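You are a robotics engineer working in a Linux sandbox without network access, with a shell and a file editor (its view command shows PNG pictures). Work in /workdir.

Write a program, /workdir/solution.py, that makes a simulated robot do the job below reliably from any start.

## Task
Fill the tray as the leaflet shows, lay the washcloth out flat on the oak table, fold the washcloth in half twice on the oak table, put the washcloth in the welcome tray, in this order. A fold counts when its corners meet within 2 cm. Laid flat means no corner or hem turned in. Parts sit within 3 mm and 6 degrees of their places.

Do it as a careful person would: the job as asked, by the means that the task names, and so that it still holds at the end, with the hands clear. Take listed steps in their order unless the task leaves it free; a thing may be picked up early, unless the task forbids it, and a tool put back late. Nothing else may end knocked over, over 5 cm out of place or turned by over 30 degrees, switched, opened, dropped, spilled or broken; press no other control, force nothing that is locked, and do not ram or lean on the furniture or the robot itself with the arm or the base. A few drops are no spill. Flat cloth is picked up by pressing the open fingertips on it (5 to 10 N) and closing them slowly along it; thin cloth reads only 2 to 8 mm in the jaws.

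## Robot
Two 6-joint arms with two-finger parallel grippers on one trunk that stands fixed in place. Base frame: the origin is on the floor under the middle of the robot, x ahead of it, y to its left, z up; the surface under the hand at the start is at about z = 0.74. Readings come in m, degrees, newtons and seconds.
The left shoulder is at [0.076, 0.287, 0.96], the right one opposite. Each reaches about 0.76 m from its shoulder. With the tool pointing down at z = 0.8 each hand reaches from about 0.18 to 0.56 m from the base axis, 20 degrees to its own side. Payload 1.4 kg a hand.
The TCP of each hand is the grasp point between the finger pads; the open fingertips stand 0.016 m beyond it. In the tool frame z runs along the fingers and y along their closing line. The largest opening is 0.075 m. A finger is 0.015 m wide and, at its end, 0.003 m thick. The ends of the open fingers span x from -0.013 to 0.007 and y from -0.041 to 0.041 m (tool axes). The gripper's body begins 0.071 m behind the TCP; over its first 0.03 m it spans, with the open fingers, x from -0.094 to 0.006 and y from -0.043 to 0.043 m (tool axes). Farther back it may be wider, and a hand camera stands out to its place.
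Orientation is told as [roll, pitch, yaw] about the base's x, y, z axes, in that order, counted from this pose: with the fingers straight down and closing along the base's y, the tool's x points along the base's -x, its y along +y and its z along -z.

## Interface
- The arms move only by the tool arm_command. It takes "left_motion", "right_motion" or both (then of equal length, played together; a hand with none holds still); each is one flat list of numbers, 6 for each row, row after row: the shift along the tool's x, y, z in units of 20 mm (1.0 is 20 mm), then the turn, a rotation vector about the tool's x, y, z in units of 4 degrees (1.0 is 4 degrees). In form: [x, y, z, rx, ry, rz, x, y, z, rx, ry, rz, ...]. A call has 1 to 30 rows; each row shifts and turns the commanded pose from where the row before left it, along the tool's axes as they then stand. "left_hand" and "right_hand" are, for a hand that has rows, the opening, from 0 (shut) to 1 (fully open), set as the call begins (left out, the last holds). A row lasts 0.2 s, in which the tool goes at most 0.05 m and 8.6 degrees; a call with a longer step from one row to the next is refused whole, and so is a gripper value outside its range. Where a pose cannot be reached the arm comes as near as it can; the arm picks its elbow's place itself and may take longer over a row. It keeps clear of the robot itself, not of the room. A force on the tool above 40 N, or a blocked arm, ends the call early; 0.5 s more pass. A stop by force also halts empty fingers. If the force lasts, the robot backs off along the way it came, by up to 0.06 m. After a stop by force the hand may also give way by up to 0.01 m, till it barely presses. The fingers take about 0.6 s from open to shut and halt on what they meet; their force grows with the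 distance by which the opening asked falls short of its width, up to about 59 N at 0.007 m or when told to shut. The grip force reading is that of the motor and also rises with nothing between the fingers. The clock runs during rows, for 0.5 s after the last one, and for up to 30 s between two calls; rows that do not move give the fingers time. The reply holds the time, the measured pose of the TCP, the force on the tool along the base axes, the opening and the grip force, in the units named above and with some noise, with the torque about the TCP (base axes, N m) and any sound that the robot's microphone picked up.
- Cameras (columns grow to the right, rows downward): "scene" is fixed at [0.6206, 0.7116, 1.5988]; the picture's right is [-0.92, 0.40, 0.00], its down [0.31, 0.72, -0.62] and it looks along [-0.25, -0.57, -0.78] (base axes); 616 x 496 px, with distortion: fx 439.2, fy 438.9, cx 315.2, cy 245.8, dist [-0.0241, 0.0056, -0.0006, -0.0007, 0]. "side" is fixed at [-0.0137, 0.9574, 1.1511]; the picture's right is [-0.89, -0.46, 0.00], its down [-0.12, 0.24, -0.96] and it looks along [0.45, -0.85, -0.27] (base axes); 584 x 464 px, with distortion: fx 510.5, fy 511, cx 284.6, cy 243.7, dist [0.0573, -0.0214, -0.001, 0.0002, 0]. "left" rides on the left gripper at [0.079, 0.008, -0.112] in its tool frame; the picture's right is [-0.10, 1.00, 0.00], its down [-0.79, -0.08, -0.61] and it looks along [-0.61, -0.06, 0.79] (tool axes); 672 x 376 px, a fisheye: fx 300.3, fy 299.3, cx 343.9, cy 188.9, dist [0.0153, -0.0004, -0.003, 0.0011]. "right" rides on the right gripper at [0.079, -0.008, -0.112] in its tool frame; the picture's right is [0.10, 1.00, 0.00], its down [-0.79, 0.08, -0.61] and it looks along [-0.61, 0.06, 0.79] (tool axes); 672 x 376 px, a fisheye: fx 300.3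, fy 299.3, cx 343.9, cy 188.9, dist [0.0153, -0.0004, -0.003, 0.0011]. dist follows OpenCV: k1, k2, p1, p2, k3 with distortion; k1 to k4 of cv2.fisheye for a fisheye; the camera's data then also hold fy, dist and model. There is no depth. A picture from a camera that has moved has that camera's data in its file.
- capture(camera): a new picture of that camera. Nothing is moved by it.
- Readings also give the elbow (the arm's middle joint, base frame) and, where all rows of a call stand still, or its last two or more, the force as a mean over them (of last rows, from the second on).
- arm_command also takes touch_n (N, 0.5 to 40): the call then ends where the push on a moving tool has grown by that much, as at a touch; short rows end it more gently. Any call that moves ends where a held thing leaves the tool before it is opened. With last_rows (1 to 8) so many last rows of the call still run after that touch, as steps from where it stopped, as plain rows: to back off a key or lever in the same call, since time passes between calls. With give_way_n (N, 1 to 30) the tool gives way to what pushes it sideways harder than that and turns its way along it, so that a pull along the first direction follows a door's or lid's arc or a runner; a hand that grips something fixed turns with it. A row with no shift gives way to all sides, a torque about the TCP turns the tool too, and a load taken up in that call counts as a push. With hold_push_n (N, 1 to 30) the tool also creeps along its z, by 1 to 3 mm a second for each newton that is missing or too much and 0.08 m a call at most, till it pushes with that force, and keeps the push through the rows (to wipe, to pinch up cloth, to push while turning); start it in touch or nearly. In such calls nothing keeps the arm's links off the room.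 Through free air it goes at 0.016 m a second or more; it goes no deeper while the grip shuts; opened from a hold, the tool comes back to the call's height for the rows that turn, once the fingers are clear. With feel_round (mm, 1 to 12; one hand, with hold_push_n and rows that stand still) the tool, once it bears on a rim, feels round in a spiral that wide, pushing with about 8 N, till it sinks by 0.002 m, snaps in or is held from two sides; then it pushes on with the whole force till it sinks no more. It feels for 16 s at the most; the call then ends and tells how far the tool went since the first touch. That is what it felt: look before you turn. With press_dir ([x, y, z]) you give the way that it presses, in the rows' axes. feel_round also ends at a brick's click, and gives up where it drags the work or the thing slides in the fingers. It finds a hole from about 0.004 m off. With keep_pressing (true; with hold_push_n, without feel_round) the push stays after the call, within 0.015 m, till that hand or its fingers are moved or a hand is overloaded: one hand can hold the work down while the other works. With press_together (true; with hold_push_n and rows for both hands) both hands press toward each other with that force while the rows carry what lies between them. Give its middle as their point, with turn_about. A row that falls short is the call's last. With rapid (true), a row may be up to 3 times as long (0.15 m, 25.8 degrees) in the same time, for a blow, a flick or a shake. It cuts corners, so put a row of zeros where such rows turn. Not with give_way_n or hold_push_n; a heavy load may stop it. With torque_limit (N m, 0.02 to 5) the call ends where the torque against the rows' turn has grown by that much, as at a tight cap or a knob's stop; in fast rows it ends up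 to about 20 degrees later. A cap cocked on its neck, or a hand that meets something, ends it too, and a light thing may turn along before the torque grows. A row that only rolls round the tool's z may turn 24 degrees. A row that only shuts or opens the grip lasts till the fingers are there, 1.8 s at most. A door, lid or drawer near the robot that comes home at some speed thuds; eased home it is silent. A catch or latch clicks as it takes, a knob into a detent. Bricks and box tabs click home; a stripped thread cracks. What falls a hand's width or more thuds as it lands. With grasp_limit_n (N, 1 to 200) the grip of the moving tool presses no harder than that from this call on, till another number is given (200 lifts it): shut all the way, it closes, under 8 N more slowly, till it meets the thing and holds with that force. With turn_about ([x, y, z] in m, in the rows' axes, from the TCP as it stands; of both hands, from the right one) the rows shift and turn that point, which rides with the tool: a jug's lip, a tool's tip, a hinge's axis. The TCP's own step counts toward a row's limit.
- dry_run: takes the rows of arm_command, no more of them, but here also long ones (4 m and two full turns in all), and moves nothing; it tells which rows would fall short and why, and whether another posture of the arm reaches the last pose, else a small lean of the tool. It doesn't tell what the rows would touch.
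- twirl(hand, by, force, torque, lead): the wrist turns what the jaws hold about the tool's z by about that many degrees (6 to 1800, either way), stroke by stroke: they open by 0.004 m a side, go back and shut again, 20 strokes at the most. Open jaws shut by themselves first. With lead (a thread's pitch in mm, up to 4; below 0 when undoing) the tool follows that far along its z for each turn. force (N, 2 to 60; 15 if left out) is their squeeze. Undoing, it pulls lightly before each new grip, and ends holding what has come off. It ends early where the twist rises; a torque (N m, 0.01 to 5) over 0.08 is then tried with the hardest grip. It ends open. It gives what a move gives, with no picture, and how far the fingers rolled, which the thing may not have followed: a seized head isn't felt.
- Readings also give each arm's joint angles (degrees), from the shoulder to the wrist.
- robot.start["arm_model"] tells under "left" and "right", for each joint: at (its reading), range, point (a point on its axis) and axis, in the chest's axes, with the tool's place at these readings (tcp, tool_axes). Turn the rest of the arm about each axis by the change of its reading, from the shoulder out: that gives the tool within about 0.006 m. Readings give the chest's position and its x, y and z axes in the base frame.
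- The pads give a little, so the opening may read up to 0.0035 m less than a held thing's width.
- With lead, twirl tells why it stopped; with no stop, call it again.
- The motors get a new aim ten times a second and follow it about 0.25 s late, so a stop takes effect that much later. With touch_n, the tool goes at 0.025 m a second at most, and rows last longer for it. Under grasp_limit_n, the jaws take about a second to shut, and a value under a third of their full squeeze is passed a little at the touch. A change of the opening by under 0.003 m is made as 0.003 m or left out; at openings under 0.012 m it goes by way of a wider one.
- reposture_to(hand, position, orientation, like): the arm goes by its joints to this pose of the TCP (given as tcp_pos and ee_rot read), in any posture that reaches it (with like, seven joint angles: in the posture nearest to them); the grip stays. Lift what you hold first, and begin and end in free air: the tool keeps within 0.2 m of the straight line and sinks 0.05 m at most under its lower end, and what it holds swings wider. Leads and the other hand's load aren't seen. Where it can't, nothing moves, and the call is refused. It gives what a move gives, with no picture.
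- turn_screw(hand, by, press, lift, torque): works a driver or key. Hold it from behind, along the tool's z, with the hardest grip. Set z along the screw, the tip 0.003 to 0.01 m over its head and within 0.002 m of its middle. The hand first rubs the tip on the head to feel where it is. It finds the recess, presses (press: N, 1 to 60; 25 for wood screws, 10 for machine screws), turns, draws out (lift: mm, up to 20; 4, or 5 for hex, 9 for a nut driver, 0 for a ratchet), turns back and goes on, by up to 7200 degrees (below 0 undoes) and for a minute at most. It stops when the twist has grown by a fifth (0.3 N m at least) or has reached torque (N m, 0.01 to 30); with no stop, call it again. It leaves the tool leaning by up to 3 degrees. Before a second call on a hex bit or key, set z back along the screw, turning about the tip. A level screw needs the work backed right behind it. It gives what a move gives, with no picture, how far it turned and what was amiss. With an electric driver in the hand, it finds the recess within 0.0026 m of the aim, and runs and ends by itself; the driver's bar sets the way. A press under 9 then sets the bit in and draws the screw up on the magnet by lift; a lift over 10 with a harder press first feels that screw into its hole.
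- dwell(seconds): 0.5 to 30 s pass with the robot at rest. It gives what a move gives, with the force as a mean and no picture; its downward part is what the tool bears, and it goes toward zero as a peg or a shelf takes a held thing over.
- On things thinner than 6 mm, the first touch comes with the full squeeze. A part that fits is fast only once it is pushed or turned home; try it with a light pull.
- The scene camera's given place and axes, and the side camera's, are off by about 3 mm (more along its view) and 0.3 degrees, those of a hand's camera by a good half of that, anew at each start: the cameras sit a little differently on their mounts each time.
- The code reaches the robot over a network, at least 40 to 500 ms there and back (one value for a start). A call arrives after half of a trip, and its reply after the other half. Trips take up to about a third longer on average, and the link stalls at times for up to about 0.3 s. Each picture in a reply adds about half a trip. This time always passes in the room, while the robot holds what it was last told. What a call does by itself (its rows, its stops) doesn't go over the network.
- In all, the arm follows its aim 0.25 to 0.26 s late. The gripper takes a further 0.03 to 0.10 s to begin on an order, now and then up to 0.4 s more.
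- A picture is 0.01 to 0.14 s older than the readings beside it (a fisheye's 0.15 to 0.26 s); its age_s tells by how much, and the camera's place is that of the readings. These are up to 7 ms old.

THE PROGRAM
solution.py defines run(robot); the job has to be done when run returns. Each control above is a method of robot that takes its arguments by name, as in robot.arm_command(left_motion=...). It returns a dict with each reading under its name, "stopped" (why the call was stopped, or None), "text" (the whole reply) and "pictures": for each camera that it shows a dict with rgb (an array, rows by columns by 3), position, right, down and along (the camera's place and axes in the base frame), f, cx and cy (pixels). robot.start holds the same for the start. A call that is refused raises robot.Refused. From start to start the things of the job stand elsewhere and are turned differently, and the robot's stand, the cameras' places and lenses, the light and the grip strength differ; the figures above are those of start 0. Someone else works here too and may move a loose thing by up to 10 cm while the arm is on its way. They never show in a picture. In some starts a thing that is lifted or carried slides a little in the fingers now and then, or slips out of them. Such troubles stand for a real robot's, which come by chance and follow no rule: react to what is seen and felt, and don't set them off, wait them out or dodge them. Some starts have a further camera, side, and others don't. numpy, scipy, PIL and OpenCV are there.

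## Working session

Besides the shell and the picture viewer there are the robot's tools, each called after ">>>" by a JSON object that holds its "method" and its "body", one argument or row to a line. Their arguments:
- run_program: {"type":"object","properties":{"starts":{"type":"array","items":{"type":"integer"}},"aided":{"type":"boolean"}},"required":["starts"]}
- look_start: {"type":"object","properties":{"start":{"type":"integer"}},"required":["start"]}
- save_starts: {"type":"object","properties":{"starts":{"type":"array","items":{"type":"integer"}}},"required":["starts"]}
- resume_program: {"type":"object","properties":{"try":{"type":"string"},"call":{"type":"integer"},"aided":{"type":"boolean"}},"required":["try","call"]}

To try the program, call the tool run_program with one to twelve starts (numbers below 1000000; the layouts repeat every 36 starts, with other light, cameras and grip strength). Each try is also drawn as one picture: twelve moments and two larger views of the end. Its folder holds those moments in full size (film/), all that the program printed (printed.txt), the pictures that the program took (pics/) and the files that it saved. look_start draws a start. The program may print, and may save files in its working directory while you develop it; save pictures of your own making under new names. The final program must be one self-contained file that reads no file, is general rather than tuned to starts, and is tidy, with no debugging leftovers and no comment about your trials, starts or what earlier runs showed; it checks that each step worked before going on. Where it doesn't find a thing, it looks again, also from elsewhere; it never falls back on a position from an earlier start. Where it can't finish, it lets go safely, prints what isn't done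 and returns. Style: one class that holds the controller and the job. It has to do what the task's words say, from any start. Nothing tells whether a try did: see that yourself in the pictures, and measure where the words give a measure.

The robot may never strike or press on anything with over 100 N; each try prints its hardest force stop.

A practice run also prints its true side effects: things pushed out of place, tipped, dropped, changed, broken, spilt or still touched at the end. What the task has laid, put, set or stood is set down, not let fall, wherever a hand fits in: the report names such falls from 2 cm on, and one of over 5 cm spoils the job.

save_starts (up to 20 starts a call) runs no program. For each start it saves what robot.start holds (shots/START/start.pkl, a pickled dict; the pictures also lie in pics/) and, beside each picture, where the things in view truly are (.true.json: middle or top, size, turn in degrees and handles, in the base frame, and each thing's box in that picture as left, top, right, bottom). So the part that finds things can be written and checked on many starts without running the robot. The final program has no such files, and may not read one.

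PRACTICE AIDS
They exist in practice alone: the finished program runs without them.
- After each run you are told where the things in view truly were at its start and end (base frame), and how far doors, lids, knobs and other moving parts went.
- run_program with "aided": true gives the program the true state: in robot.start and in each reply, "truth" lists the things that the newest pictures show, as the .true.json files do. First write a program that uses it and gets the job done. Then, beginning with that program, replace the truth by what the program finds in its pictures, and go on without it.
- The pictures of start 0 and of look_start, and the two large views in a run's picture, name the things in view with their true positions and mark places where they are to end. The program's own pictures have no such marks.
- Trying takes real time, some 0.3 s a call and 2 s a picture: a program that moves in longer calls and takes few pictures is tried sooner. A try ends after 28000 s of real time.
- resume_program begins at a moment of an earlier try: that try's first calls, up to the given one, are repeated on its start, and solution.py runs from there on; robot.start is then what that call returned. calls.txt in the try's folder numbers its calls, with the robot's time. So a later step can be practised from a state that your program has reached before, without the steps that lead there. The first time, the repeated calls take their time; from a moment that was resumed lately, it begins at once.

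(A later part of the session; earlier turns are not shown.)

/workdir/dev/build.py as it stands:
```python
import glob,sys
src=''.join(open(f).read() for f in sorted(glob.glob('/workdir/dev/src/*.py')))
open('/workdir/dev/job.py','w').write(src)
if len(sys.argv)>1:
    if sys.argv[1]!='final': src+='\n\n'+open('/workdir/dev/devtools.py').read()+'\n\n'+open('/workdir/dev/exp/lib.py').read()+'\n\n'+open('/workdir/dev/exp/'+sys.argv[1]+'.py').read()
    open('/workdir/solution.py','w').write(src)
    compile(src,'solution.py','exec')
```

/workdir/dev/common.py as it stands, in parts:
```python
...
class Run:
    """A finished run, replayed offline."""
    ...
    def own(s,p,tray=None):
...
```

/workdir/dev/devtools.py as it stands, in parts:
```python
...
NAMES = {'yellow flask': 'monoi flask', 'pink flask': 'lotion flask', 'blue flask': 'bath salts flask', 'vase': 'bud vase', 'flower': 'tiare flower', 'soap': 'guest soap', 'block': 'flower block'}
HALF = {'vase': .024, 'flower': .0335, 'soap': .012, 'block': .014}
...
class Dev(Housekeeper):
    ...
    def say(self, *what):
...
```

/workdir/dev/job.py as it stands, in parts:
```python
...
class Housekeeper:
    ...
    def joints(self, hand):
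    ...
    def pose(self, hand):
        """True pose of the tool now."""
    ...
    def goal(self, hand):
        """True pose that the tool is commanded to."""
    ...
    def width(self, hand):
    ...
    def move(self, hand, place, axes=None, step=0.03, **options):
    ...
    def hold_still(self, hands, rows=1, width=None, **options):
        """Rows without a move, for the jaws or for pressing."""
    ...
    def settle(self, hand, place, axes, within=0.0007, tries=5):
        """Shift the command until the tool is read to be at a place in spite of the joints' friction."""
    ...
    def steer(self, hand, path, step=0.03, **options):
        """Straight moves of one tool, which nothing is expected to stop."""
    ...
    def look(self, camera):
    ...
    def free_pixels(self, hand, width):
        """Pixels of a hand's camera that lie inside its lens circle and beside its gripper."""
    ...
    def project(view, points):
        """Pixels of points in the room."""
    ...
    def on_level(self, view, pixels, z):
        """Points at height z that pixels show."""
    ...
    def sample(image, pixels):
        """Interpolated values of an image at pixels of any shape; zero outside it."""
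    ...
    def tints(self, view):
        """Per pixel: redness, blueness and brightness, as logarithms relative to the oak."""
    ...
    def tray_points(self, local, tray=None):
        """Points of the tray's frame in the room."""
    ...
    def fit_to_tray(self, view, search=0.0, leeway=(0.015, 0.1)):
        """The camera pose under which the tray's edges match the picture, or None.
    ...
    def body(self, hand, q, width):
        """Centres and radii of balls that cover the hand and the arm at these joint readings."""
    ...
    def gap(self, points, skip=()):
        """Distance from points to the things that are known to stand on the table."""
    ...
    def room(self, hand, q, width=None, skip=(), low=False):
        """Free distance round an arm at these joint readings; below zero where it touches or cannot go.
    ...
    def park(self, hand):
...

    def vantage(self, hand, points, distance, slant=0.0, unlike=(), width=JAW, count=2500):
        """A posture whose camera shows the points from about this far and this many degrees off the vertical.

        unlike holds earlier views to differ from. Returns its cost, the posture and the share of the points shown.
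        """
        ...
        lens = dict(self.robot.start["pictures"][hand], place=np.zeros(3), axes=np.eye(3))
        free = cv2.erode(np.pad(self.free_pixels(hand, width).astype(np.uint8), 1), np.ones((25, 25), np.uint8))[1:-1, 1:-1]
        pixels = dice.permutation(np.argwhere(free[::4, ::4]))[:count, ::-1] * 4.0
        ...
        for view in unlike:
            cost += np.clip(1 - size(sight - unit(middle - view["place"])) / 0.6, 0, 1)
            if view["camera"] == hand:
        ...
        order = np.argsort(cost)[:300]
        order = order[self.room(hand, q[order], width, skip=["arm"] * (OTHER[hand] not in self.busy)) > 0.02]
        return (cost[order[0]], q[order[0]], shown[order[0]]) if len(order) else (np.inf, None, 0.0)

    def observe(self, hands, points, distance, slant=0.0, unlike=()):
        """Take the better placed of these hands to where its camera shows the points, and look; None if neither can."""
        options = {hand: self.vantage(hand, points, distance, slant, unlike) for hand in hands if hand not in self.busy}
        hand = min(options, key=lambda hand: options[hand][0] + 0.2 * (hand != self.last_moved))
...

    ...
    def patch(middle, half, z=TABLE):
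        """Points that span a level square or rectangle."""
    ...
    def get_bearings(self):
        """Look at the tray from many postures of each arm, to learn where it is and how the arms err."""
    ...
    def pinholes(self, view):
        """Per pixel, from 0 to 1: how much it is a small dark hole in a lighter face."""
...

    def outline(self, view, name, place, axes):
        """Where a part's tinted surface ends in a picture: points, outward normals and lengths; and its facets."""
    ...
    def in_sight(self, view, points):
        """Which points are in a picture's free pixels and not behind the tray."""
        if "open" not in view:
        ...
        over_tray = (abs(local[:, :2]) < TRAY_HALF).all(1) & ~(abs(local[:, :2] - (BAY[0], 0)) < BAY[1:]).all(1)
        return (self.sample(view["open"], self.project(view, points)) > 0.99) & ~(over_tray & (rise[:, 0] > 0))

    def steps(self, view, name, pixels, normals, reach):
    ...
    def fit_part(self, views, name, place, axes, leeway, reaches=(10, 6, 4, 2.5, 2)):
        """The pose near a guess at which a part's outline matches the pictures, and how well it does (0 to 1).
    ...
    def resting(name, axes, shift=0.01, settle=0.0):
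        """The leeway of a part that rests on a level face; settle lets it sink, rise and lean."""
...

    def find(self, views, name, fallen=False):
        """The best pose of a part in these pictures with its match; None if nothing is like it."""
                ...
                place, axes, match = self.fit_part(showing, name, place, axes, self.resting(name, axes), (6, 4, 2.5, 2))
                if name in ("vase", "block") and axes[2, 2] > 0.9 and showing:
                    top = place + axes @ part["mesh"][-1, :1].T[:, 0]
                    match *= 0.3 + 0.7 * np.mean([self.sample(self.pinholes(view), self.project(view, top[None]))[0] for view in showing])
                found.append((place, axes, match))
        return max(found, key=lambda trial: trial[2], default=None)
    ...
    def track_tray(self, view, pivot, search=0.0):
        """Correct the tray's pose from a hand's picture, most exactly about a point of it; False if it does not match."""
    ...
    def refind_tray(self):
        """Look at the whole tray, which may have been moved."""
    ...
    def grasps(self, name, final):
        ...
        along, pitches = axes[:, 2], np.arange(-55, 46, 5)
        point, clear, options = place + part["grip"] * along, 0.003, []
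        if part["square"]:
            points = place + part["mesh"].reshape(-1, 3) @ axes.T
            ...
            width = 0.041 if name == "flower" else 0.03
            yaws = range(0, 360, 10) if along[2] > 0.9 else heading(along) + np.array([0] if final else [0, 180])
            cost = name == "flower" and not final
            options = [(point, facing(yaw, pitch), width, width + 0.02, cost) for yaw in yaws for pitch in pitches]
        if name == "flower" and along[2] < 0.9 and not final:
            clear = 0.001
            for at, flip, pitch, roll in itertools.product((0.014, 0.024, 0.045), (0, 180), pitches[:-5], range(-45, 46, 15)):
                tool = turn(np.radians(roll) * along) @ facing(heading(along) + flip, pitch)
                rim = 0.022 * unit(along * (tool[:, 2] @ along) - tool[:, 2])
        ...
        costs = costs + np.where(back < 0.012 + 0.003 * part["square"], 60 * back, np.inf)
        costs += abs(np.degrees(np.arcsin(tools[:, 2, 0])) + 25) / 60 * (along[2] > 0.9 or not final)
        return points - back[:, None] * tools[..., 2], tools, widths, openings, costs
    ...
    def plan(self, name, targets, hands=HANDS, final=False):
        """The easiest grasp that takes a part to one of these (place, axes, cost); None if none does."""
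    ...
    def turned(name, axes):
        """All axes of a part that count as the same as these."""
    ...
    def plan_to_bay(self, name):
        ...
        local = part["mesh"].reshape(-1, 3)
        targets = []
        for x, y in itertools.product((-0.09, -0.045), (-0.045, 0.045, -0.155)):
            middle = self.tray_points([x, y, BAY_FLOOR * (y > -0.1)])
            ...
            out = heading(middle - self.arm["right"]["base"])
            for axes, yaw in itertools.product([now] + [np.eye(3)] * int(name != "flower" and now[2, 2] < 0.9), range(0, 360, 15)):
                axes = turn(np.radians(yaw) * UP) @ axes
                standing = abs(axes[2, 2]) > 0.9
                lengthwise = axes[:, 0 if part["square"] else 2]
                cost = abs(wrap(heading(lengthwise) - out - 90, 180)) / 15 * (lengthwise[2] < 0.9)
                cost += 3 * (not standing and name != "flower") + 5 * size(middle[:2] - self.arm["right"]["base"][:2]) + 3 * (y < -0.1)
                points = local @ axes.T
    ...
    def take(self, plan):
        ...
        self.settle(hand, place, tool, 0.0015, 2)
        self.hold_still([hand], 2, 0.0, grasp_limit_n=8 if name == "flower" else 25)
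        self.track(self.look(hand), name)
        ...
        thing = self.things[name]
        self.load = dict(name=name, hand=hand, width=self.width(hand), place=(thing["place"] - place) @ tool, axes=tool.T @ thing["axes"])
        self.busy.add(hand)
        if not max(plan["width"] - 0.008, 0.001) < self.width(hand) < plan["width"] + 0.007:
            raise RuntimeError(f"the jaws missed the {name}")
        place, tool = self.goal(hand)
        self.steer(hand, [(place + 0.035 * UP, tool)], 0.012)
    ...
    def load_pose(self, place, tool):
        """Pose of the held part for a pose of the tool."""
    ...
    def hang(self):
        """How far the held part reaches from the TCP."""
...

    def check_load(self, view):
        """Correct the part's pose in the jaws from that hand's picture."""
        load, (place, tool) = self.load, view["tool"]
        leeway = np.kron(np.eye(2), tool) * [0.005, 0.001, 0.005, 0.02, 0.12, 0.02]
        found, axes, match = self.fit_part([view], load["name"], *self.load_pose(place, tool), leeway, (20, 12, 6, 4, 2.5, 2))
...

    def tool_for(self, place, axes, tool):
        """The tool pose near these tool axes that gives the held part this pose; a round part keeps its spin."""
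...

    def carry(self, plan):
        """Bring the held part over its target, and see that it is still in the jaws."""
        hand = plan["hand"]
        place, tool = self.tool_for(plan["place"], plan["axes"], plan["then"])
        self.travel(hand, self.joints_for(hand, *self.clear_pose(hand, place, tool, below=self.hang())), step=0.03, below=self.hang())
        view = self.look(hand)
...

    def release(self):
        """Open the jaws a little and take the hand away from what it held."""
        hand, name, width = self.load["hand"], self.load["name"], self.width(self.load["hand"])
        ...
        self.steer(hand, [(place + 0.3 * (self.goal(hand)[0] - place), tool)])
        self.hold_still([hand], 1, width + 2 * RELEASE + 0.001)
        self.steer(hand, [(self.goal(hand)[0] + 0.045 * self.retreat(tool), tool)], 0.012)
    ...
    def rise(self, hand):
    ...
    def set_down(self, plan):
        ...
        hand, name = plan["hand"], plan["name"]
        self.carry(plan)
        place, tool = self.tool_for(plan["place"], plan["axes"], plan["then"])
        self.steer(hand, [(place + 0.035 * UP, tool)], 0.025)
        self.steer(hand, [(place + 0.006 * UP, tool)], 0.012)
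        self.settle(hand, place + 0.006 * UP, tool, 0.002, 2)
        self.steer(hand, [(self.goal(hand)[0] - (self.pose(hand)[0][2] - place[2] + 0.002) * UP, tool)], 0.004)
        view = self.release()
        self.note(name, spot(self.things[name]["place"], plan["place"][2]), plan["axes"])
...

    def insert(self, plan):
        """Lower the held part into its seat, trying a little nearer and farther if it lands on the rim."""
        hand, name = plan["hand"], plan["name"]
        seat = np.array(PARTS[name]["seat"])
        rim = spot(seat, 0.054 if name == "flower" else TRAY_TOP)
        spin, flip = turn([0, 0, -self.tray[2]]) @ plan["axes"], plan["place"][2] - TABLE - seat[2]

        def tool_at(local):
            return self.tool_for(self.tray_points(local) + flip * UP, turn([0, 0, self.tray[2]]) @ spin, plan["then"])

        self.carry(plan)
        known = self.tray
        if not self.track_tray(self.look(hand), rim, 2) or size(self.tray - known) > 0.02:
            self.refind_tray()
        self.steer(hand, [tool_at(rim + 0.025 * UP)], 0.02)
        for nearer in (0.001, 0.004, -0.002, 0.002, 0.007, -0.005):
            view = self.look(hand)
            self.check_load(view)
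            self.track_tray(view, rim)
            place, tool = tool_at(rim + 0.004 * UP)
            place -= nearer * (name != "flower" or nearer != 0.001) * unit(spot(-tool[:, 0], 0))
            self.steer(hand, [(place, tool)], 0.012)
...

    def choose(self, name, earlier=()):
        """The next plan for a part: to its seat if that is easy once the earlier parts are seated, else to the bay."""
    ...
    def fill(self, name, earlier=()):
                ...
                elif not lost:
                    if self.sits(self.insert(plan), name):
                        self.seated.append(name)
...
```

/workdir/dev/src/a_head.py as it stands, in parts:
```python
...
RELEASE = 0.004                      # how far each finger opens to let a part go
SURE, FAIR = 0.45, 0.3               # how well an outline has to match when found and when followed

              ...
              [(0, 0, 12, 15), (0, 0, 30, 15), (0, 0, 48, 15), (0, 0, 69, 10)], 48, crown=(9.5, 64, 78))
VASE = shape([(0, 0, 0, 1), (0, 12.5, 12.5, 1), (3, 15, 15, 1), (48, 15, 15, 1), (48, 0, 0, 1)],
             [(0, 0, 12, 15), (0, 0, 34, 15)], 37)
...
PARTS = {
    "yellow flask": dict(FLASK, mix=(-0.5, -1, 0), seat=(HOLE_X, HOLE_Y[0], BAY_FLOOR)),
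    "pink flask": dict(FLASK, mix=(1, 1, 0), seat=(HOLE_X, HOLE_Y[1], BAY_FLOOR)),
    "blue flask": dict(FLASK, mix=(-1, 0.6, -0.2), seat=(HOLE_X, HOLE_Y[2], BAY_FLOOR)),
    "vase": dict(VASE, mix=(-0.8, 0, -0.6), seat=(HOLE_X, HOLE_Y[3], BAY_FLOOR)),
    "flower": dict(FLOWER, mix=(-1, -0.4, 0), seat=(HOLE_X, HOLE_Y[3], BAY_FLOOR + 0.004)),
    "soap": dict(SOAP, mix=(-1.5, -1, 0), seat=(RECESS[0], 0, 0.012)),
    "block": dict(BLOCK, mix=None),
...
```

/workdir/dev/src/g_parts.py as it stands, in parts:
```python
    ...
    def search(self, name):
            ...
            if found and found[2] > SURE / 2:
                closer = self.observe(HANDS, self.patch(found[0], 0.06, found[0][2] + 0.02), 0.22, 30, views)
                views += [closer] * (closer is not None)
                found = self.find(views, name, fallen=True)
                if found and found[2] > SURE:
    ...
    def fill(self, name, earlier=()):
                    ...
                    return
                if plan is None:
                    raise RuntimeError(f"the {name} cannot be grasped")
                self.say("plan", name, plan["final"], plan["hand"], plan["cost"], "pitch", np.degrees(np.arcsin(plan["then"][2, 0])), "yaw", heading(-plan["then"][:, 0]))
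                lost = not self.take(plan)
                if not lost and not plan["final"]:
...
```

```bash
cd /workdir/dev; python3 - <<'E'
import re
p='src/g_parts.py'; s=open(p).read()
a=s.index("    def check_load(self, view):"); b=s.index("    def tool_for(")
s=s[:a]+'''    def fit_load(self, views):
        """Pose of the held part in the room and its match, from its hand's picture and any others."""
        name, (place, tool) = self.load["name"], views[0]["tool"]
        found, axes = self.load_pose(place, tool)
        shift, reaches = (0.001, (20, 12, 6, 4, 2.5, 2)) if len(views) == 1 else (0.004, (8, 6, 4, 2.5, 2))
        leeway = np.kron(np.eye(2), tool) * [shift, 0.0007, shift, 0.01, 0.05, 0.01]
        leeway[:3, 3:] = np.cross(leeway[3:, 3:].T, found + axes @ PARTS[name]["balls"][:, :3].mean(0) - place).T
        return self.fit_part(views, name, found, axes, np.c_[leeway, [0, 0, 0.005, 0, 0, 0]], reaches)

    def check_load(self, *views):
        """Correct the part's pose in the jaws, in which it may have slid."""
        load, (place, tool) = self.load, views[0]["tool"]
        found, axes, match = self.fit_load(views)
        if match < FAIR / len(views) or self.width(load["hand"]) < load["width"] / 2:
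            raise RuntimeError(f"the {load['name']} has slipped")
        load["place"], load["axes"] = (found - place) @ tool, tool.T @ axes

'''+s[b:]
a=s.index("    def insert(self, plan):"); b=s.index("    def choose(")
s=s[:a]+'''    def mouth(self, view, name):
        """Where a picture shows the opening of a part's seat; None if it does not."""
        point = self.tray_points(spot(PARTS[name]["seat"], PARTS[name]["rim"]))
        if name == "flower":
            found, depth = self.bore(view, point, UP, 0.009)
            return found if depth > BORE else None
        fit = self.fit_to_tray(view, 1)
        return None if fit is None else self.on_level(view, self.project(fit, point), point[2])

    def line_up(self, helped):
        """Measure the held part against the opening under it, if helped also from the side; returns that opening."""
        hand, name = self.load["hand"], self.load["name"]
        view = self.look(hand)
        self.check_load(view)
        self.track_tray(view, spot(PARTS[name]["seat"], TRAY_TOP))
        mouth = self.mouth(view, name)
        if mouth is None:
            raise RuntimeError(f"the place of the {name} is not to be seen")
        side = helped and self.observe([OTHER[hand]], self.patch(mouth, 0.04, mouth[2] + 0.005), 0.2, 52, [view], 1.2)
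        seen = self.mouth(side, name) if side else None
        if seen is not None:
            self.check_load(self.look(hand), dict(side, place=side["place"] + mouth - seen))
        return mouth

    def home_in(self, hand, place, tool, point):
        """Come down to a pose, always from the same side so that the joints' friction repeats, until a point of the tool is there."""
        aside = 0.005 * toward(heading(place - self.arm[hand]["base"]) - 90 * self.arm[hand]["side"])
        aim = place - 0.001 * UP
        for _ in range(5):
            self.steer(hand, [(aim + 0.012 * UP + aside, tool), (aim + 0.005 * UP, tool), (aim, tool)], 0.02)
            there, axes = self.pose(hand)
            miss = place + tool @ point - there - axes @ point
            self.say("   miss", miss * 1000)
            if size(miss[:2]) < 0.0008 and abs(miss[2]) < 0.003:
                return
            aim = aim + miss

    def sink(self, hand, depth):
        place, tool = self.goal(hand)
        self.steer(hand, [(place - depth * UP, tool)], 0.005)

    def insert(self, plan):
        """Lower the held part into its seat and let go; a part that lands on the rim is lifted and lined up anew."""
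        hand, name = plan["hand"], plan["name"]
        seat = np.array(PARTS[name]["seat"])
        rim, flip = spot(seat, PARTS[name]["rim"]), (plan["place"][2] - TABLE - seat[2]) * UP
        spin = turn([0, 0, -self.tray[2]]) @ plan["axes"]

        def tool_at(point):
            return self.tool_for(point + flip, turn([0, 0, self.tray[2]]) @ spin, plan["then"])

        for _ in range(3):
            known = self.tray
            if not self.track_tray(self.carry(hand, *tool_at(self.tray_points(seat))), rim, 2):
                self.refind_tray()
            if size(self.tray[:2] - known[:2]) < 0.012:
                break
        mouth = self.tray_points(rim)
        for attempt, nearer in enumerate((1, 0.5, 2.5, -1, 1)):
            self.steer(hand, [tool_at(mouth + 0.015 * UP)], 0.02)
            mouth = self.line_up(attempt > 0 or name == "flower")
            place, tool = tool_at(mouth + 0.004 * UP)
            place += nearer * (0.0005 if name == "flower" else 0.001) * unit(spot(tool[:, 0], 0))
            self.home_in(hand, place, tool, self.load["place"])
            self.sink(hand, self.pose(hand)[0][2] - place[2] + min(0.015, 0.005 + rim[2] - seat[2]))
            found, axes, match = self.fit_load([self.look(hand)])
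            miss = found - flip - mouth
            self.say("insert", name, attempt, "at", miss * 1000, np.degrees(np.arccos(abs(axes[2, 2]))), match)
            if miss[2] < -0.0045 and size(miss[:2]) < 0.006 and abs(axes[2, 2]) > 0.98:
                break
            self.sink(hand, -0.02)
            self.check_load(self.look(hand))
        else:
            raise RuntimeError(f"the {name} does not go into its place")
        bottom = tool_at(self.tray_points(seat))[0][2]
        for _ in range(2):
            if self.pose(hand)[0][2] > bottom + 0.001:
                self.sink(hand, self.pose(hand)[0][2] - bottom + 0.002)
        self.say("left", self.pose(hand)[0][2] - bottom)
        return self.release()

    def sits(self, views, name):
        """Whether pictures show a part in its seat."""
        place, axes = self.seat(name)
        found, axes, match = self.fit_part(views, name, place, axes, self.resting(name, axes, 0.001, 0.003), (14, 8, 4, 2.5, 2))
        self.say("sits", name, match, (found - place) * 1000, np.degrees(np.arccos(axes[2, 2])))
        if name == "vase" and max(self.bore(view, found + VASE_HEIGHT * axes[:, 2], axes[:, 2])[1] for view in views) < BORE:
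            return False
        return match > FAIR and size(found - place) < 0.005 and axes[2, 2] > np.cos(np.radians(6))

    def confirm(self, name, view):
        """Whether a part is in its seat, by this picture or else by a second look from two sides."""
        if self.sits([view], name):
            return True
        views, place = [], self.seat(name)[0]
        for _ in range(2):
            views.append(self.observe(HANDS, self.patch(place, 0.05, TABLE + 0.04), 0.2, 55, views, 1.0))
            views = [self.fit_to_tray(view, 1) or view for view in views if view is not None]
        return self.sits(views, name)

    def recover(self):
        """After a mishap: put back whatever is still held, and take the hands clear of the table."""
        if self.load and self.width(self.load["hand"]) > max(self.load["width"] / 2, 0.001):
            hand = self.load["hand"]
            try:
                self.sink(hand, -np.clip(TABLE + CLUTTER + self.hang() - self.goal(hand)[0][2], 0, None))
                self.set_down(self.load["origin"])
            except RuntimeError:
                if self.load:
                    foot = self.load_pose(*self.pose(hand))[0]
                    self.move(hand, self.goal(hand)[0] - max(foot[2] - TABLE, 0.003) * UP, step=0.005, touch_n=8)
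                    self.release()
        self.load = None
        self.busy.clear()
        for hand in HANDS:
            self.rise(hand)

'''+s[b:]
s=s.replace('''    def carry(self, plan):
        """Bring the held part over its target, and see that it is still in the jaws."""
        hand = plan["hand"]
        place, tool = self.tool_for(plan["place"], plan["axes"], plan["then"])
''','''    def carry(self, hand, place, tool):
        """Bring the held part over a pose of the tool, and see that it is still in the jaws."""
''')
s=s.replace('''        self.carry(plan)
        place, tool = self.tool_for(plan["place"], plan["axes"], plan["then"])
        self.steer(hand, [(place + 0.035 * UP, tool)], 0.025)
        self.steer(hand, [(place + 0.006 * UP, tool)], 0.012)
        self.settle(hand, place + 0.006 * UP, tool, 0.002, 2)
        self.steer(hand, [(self.goal(hand)[0] - (self.pose(hand)[0][2] - place[2] + 0.002) * UP, tool)], 0.004)
''','''        self.carry(hand, *self.tool_for(plan["place"], plan["axes"], plan["then"]))
        place, tool = self.tool_for(plan["place"], plan["axes"], plan["then"])
        self.steer(hand, [(place + 0.03 * UP, tool), (place + 0.015 * UP, tool), (place + 0.006 * UP, tool)], 0.025)
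        self.sink(hand, self.pose(hand)[0][2] - place[2] + 0.002)
''')
s=s.replace('''self.hold_still([hand], 2, 0.0, grasp_limit_n=8 if name == "flower" else 25)''','''self.hold_still([hand], 2, 0.0, grasp_limit_n=12 if name == "flower" else 45)''')
s=s.replace('''        self.load = dict(name=name, hand=hand, width=self.width(hand), place=(thing["place"] - place) @ tool, axes=tool.T @ thing["axes"])
        self.busy.add(hand)
        if not max(plan["width"] - 0.008, 0.001) < self.width(hand) < plan["width"] + 0.007:
            raise RuntimeError(f"the jaws missed the {name}")
''','''        self.load = dict(name=name, hand=hand, width=self.width(hand), place=(thing["place"] - place) @ tool, axes=tool.T @ thing["axes"],
                         origin=dict(thing, name=name, hand=hand, then=tool))
        self.busy.add(hand)
        if not max(plan["width"] - 0.008, 0.001) < self.width(hand) < plan["width"] + 0.007:
            self.release(plan["opening"])
            return False
''')
s=s.replace('''    def release(self):
        """Open the jaws a little and take the hand away from what it held."""''','''    def release(self, opening=0.0):
        """Open the jaws a little and take the hand away from what it held."""''')
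s=s.replace("self.hold_still([hand], 1, width + 2 * RELEASE + 0.001)","self.hold_still([hand], 1, max(opening, width + 2 * RELEASE + 0.001))")
s=s.replace("if self.sits(self.insert(plan), name):","if self.confirm(name, self.insert(plan)):")
# grasps along lying cylinders
s=s.replace('''            options = [(point, facing(yaw, pitch), width, width + 0.02, cost) for yaw in yaws for pitch in pitches]
''','''            options = [(point, facing(yaw, pitch), width, width + 0.02, cost) for yaw in yaws for pitch in pitches]
            if abs(along[2]) < 0.9 and name != "flower" and not final:
                options += [(place + at * along, facing(yaw + skew, pitch), width, 0.05 + abs(skew) / 2000, 0.5 + abs(skew) / 10)
                            for at in (0.011, 0.024, 0.037) for yaw in yaws for skew in range(-30, 31, 15) for pitch in pitches]
''')
s=s.replace("yaws = range(0, 360, 10) if along[2] > 0.9 else","yaws = range(0, 360, 10) if abs(along[2]) > 0.9 else")
s=s.replace('''        point, clear, options = place + part["grip"] * along, 0.003, []
''','''        point, clear, options = place + (part["grip"] if along[2] > -0.9 else 0.011) * along, 0.003, []
''')
s=s.replace("+ 25) / 60 * (along[2] > 0.9 or not final)","+ 25) / 60 * (abs(along[2]) > 0.9 or not final)")
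s=s.replace('''            for axes, yaw in itertools.product([now] + [np.eye(3)] * int(name != "flower" and now[2, 2] < 0.9), range(0, 360, 15)):
                axes = turn(np.radians(yaw) * UP) @ axes
                standing = abs(axes[2, 2]) > 0.9
                lengthwise = axes[:, 0 if part["square"] else 2]
                cost = abs(wrap(heading(lengthwise) - out - 90, 180)) / 15 * (lengthwise[2] < 0.9)
''','''            for axes, yaw in itertools.product(attitudes, range(0, 360, 15)):
                axes = turn(np.radians(yaw) * UP) @ axes
                standing = axes[2, 2] > 0.9
                lengthwise = axes[:, 0 if part["square"] else 2]
                cost = abs(wrap(heading(lengthwise) - out - 90, 180)) / 15 * (lengthwise[2] < 0.9)
''')
s=s.replace('''        targets = []
        for x, y in itertools.product((-0.09''','''        attitudes, targets = [now] + [np.eye(3)] * int(name != "flower" and now[2, 2] < 0.9), []
        if now[2, 2] < -0.9 and not part["square"]:
            attitudes = [turn(np.pi / 2 * toward(way)) @ now for way in range(0, 360, 30)]
        for x, y in itertools.product((-0.09''')
open(p,'w').write(s)

p='src/a_head.py'; s=open(p).read()
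s=s.replace("VASE = shape([(0, 0, 0, 1), (0, 12.5, 12.5, 1), (3, 15, 15, 1),","VASE = shape([(0, 0, 0, 1), (0, 13.5, 13.5, 1), (1.5, 15, 15, 1),")
s=s.replace('''SURE, FAIR = 0.45, 0.3 ''','''VASE_HEIGHT = 0.048
BORE = 0.45                          # how much darker than the vase's top its bore looks, as a logarithm
SURE, FAIR = 0.45, 0.3 ''')
s=s.replace("seat=(HOLE_X, HOLE_Y[3], BAY_FLOOR + 0.004))","seat=(HOLE_X, HOLE_Y[3], BAY_FLOOR + 0.004), rim=BAY_FLOOR + VASE_HEIGHT)")
s=s.replace("BAY_FLOOR)),\n","BAY_FLOOR), rim=TRAY_TOP),\n").replace("0, 0.012)),","0, 0.012), rim=TRAY_TOP),")
open(p,'w').write(s)

p='src/f_find.py'; s=open(p).read()
s=s.replace('''    def outline(self''','''    def bore(self, view, point, normal, reach=0.005):
        """The spot near a point of a face that is most like the vase's bore, and how much darker than its rim it is."""
        plane = np.linalg.svd(normal[None])[2][1:]
        marks = np.arange(-reach, reach + 1e-6, 0.0005)
        spots = point + np.array(list(itertools.product(marks, marks))) @ plane
        circle = toward(np.arange(12) * 30.0)[:, :2] @ plane
        inner, outer = (self.sample(self.tints(view)[..., 2], self.project(view, spots[:, None] + ring))
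                        for ring in (np.concatenate([0.001 * circle[::3], 0.0028 * circle]), 0.0065 * circle))
        depth = np.percentile(outer, 20, axis=1) - inner.mean(1)
        weight = np.clip(depth - 0.7 * depth.max(), 1e-9, None)
        visible = unit(view["place"] - point) @ normal > 0.25 and self.in_sight(view, point[None])[0]
        return weight @ spots / weight.sum(), depth.max() * visible

    def outline(self''')
s=s.replace('''        return (self.sample(view["open"], self.project(view, points)) > 0.99) & ~(over_tray & (rise[:, 0] > 0))
''','''        hidden = over_tray & (rise[:, 0] > 0)
        if "vase" in self.seated:
            within = points - self.seat("vase")[0]
            hidden |= (size(within[:, :2]) < 0.012) & (within[:, 2] < VASE_HEIGHT - 0.0005)
        return (self.sample(view["open"], self.project(view, points)) > 0.99) & ~hidden
''').replace("and not behind the tray.","and neither behind the tray nor inside the seated vase.")
s=s.replace('''                if name in ("vase", "block") and axes[2, 2] > 0.9 and showing:
                    top = place + axes @ part["mesh"][-1, :1].T[:, 0]
                    match *= 0.3 + 0.7 * np.mean([self.sample(self.pinholes(view), self.project(view, top[None]))[0] for view in showing])
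''','''                if name == "block" and showing:
                    top = place + axes @ part["mesh"][-1, :1].T[:, 0]
                    match *= 0.3 + 0.7 * np.mean([self.sample(self.pinholes(view), self.project(view, top[None]))[0] for view in showing])
                if name == "vase" and showing:
                    place, axes, sure = self.open_end(showing, place, axes)
                    match *= 1 if sure else 0.6 if fallen else 0.3
''')
s=s.replace('''    def find(self''','''    def open_end(self, views, place, axes):
        """The vase's pose with the end up that has the bore, and whether the bore was seen."""
        poses = [(place, axes), (place + VASE_HEIGHT * axes[:, 2], axes * [1, -1, -1])]
        depths = [max(self.bore(view, foot + VASE_HEIGHT * turned[:, 2], turned[:, 2])[1] for view in views) for foot, turned in poses]
        if max(depths) > BORE:
            return *poses[np.argmax(depths)], True
        return *poses[np.argmin(depths)], False

    def find(self''')
open(p,'w').write(s)

p='src/d_plan.py'; s=open(p).read()
s=s.replace("def vantage(self, hand, points, distance, slant=0.0, unlike=(), width=JAW, count=2500):","def vantage(self, hand, points, distance, slant, unlike, differ, count=2500):")
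s=s.replace("unlike holds earlier views to differ from. Returns","unlike holds earlier views to differ from, by a chord of directions. Returns")
s=s.replace("self.free_pixels(hand, width).astype","self.free_pixels(hand, JAW).astype")
s=s.replace('view["place"])) / 0.6, 0, 1)','view["place"])) / differ, 0, 1) * differ / 0.6')
s=s.replace('''        order = order[self.room(hand, q[order], width, skip=["arm"] * (OTHER[hand] not in self.busy)) > 0.02]
''','''        line = middle + unit(place[order] - middle)[:, None] * np.arange(0.04, 0.2, 0.015)[:, None]
        blocked = self.gap(line)
        if OTHER[hand] in self.busy:
            balls, radii = self.body(OTHER[hand], self.joints(OTHER[hand]), self.width(OTHER[hand]))
            blocked = np.minimum(blocked, (size(line[..., None, :] - balls) - radii).min(-1))
        cost[order] += 1.5 * ramp(blocked.min(1), 0.015, 0)
        order = order[self.room(hand, q[order], JAW, skip=["arm"] * (OTHER[hand] not in self.busy)) > 0.02]
        order = order[np.argsort(cost[order])]
''')
s=s.replace("def observe(self, hands, points, distance, slant=0.0, unlike=()):","def observe(self, hands, points, distance, slant=0.0, unlike=(), differ=0.6):")
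s=s.replace("self.vantage(hand, points, distance, slant, unlike)","self.vantage(hand, points, distance, slant, unlike, differ)")
open(p,'w').write(s)

p='devtools.py'; s=open(p).read()
s=s.replace('''    def carry(self, plan):
        self.tag = ("seat " if plan["final"] else "lay ") + plan["name"]
        return super().carry(plan)
''','''    def insert(self, plan):
        self.tag = "seat " + plan["name"]
        return super().insert(plan)

    def set_down(self, plan):
        self.tag = "lay " + plan["name"]
        return super().set_down(plan)

    def true_offset(self, name):
        """truth: centre of a part from its seat, mm, and tilt"""
        T = self.spy.truth
        if NAMES[name] not in T: return None
        t = T["welcome tray"]
        c = (np.array(T[NAMES[name]]["centre"]) - spot(t["centre"], TABLE)) @ turn([0, 0, np.radians(t["yaw"] + 90)])
        return np.r_[(c - PARTS[name]["seat"] - HALF.get(name, .039) * UP) * 1000, T[NAMES[name]]["tilt"]].round()

    def sink(self, hand, depth):
        before = self.true_offset(self.load["name"]) if self.load and self.tag[:4] == "seat" else None
        super().sink(hand, depth)
        if before is not None: self.say("   true", before, "->", self.true_offset(self.load["name"]))
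''')
s=s.replace('''    def check_load(self, view):
        was = dict(self.load)
        super().check_load(view)
        self.say("  load",''','''    def check_load(self, *views):
        was = dict(self.load)
        super().check_load(*views)
        self.say("  load", len(views),''')
open(p,'w').write(s)
E
python3 build.py; python3 - <<'E'
import sys; sys.path.insert(0,'/workdir/dev')
from common import *
from job import *
NM='bud vase'
# bore detector against truth in all pictures that show the vase
for run in ('018_start0','018_start5'):
    R=Run(run); H=R.H; out=[]
    for v in R.views(lambda e:e['camera'] in HANDS and NM in (e['truth'] or {}) and e['tray'] is not None):
        t=v['truth'][NM]
        if t['tilt'] not in (0,1,179,180): continue
        c=R.own(t['centre']); top=c+0.024*UP
        if not H.in_sight(v,top[None])[0]: continue
        f,d=H.bore(v,top,UP,0.006)
        out.append(f"{v['n']}:{'u' if t['tilt']<5 else 'D'} {d:.2f} ({size(v['place']-top):.2f},{unit(v['place']-top)[2]:.2f})")
    print(' | '.join(out))
E
```

```text
3:u 0.02 (0.39,0.58) | 7:u 0.03 (0.39,0.79) | 11:u 0.46 (0.52,0.57) | 24:u 0.53 (0.50,0.41) | 28:u 1.30 (0.49,0.74) | 30:u 1.31 (0.38,0.88) | 32:u 2.07 (0.28,0.99) | 39:u 1.02 (0.30,0.52) | 59:u 0.36 (0.46,0.31) | 61:u 0.29 (0.45,0.25) | 66:u 0.00 (0.43,0.16) | 70:u 1.16 (0.30,0.58) | 71:u 1.19 (0.30,0.58) | 116:u 0.11 (0.64,0.37)
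5:u -0.00 (0.27,0.75) | 9:u 1.03 (0.39,0.52) | 11:u 0.35 (0.42,0.35) | 16:u 0.07 (0.48,0.31) | 18:u 0.71 (0.42,0.57) | 20:u 0.46 (0.41,0.42) | 22:u 0.44 (0.40,0.41) | 24:u -0.00 (0.56,0.22) | 28:u -0.03 (0.68,0.53) | 30:u 0.09 (0.73,0.33) | 33:u 2.41 (0.25,0.84) | 35:u 2.49 (0.27,0.98) | 37:u 1.43 (0.41,0.83) | 39:u 1.97 (0.23,0.51) | 41:u 1.66 (0.19,0.27) | 48:u 0.52 (0.35,0.33) | 70:u 0.21 (0.42,0.29) | 78:u 0.00 (0.42,0.10) | 109:u 1.60 (0.25,0.56) | 111:u 1.64 (0.23,0.49) | 115:u 1.52 (0.20,0.35) | 119:u 2.30 (0.26,0.68) | 120:u 2.30 (0.26,0.68) | 122:u 1.82 (0.22,0.48) | 131:u 1.79 (0.23,0.45) | 147:u 2.30 (0.19,0.55) | 154:u 2.09 (0.17,0.43) | 159:u 2.26 (0.19,0.50) | 162:u 2.03 (0.20,0.70) | 164:u 1.59 (0.17,0.61) | 168:u 0.76 (0.13,0.45) | 172:u 1.90 (0.13,0.45) | 173:u 1.98 (0.13,0.45) | 175:u 2.11 (0.13,0.45) | 182:u 1.93 (0.13,0.46) | 282:D 0.03 (0.17,0.92) | 285:D -0.01 (0.20,0.71) | 287:D -0.01 (0.17,0.61) | 291:D 0.09 (0.13,0.44) | 295:D 0.19 (0.13,0.44) | 296:D 0.25 (0.13,0.44) | 308:D 0.13 (0.16,0.63) | 311:D -0.00 (0.30,0.69) | 313:D 0.03 (0.27,0.56) | 324:D 0.01 (0.19,0.72) | 329:D -0.02 (0.17,0.67) | 331:D 0.24 (0.18,0.70) | 339:D 0.07 (0.17,0.60) | 345:D 0.42 (0.16,0.61) | 350:D 0.04 (0.16,0.61) | 355:D 0.30 (0.16,0.54) | 366:D 0.09 (0.16,0.38) | 369:D -0.02 (0.27,0.97) | 371:D 0.02 (0.18,0.75) | 375:D 0.01 (0.43,0.58) | 377:D 0.04 (0.32,0.66) | 390:D 0.02 (0.44,0.69) | 394:D -0.01 (0.41,0.29) | 396:D 0.05 (0.33,0.82) | 400:D -0.04 (0.15,0.79) | 402:D 0.06 (0.22,0.42) | 404:D 0.03 (0.23,0.62) | 406:D -0.14 (0.32,0.97) | 414:D -0.01 (0.22,0.50) | 416:D -0.01 (0.37,0.98) | 424:D 0.02 (0.42,0.47) | 426:D 0.02 (0.43,0.77) | 428:D 0.00 (0.33,0.59) | 431:D 0.01 (0.56,0.42) | 437:D 0.00 (0.67,0.15) | 439:D -0.02 (0.46,0.38) | 444:D 0.02 (0.26,0.58) | 446:D 0.02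 (0.15,0.69) | 448:D 0.01 (0.33,0.96) | 452:D -0.03 (0.14,0.71) | 454:D -0.03 (0.22,0.96) | 456:D 0.01 (0.27,0.83) | 458:D -0.14 (0.15,0.77) | 460:D 0.02 (0.22,0.96) | 464:D 0.00 (0.14,0.71)
```

```bash
cd /workdir/dev; python3 - <<'E'
p='src/f_find.py'; s=open(p).read()
s=s.replace("depth.max() * visible","depth.max() if visible else -np.inf")
s=s.replace("and how much darker than its rim it is.","and how much darker than its rim it is, if it is in sight.")
s=s.replace("return *poses[np.argmin(depths)], False","return *poses[int(np.isfinite(depths[0]))], False")
s=s.replace('''"""The vase's pose with the end up that has the bore, and whether the bore was seen."""''','''"""The vase's pose, turned over if the pictures show its bore at the other end, and whether they show the bore."""''')
open(p,'w').write(s)
p='src/a_head.py'; s=open(p).read()
s=s.replace("BORE = 0.45 ","BORE = 0.6  ")
open(p,'w').write(s)
p='src/g_parts.py'; s=open(p).read()
s=s.replace('''                closer = self.observe(HANDS, self.patch(found[0], 0.06, found[0][2] + 0.02), 0.22, 30, views)
                views += [closer] * (closer is not None)
''','''                for _ in range(1 + (name == "vase")):
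                    closer = self.observe(HANDS, self.patch(found[0], 0.06, found[0][2] + 0.02), 0.22, 45, views[-1:], 1.0)
                    views += [closer] * (closer is not None)
''')
s=s.replace('''                if plan is None:
                    raise RuntimeError(f"the {name} cannot be grasped")
''','''                if plan is None:
                    self.say("no plan", name)
                    break
''')
open(p,'w').write(s)
E
cat > exp/parts.py <<'E'
def experiment(H):
    H.tag = "cal"
    views = H.get_bearings()
    H.tag = "survey"
    H.survey(views)
    H.say("missing", [n for n in PARTS if n not in H.things])
    order = [name for name in PARTS if "seat" in PARTS[name]]
    for k in range(len(order) - 1, 0, -1):
        H.fill(order[k], order[:k])
    for name in order:
        try:
            H.fill(name)
        except RuntimeError as e:
            H.say("GAVE UP", e)
    H.park("right")
    H.look("scene")
    print("seated", len(H.seated), *[f"{n[:4]} {H.true_offset(n).astype(int)}" for n in list(PARTS)[:6]])
E
python3 build.py parts
```

```text
(no output)
```

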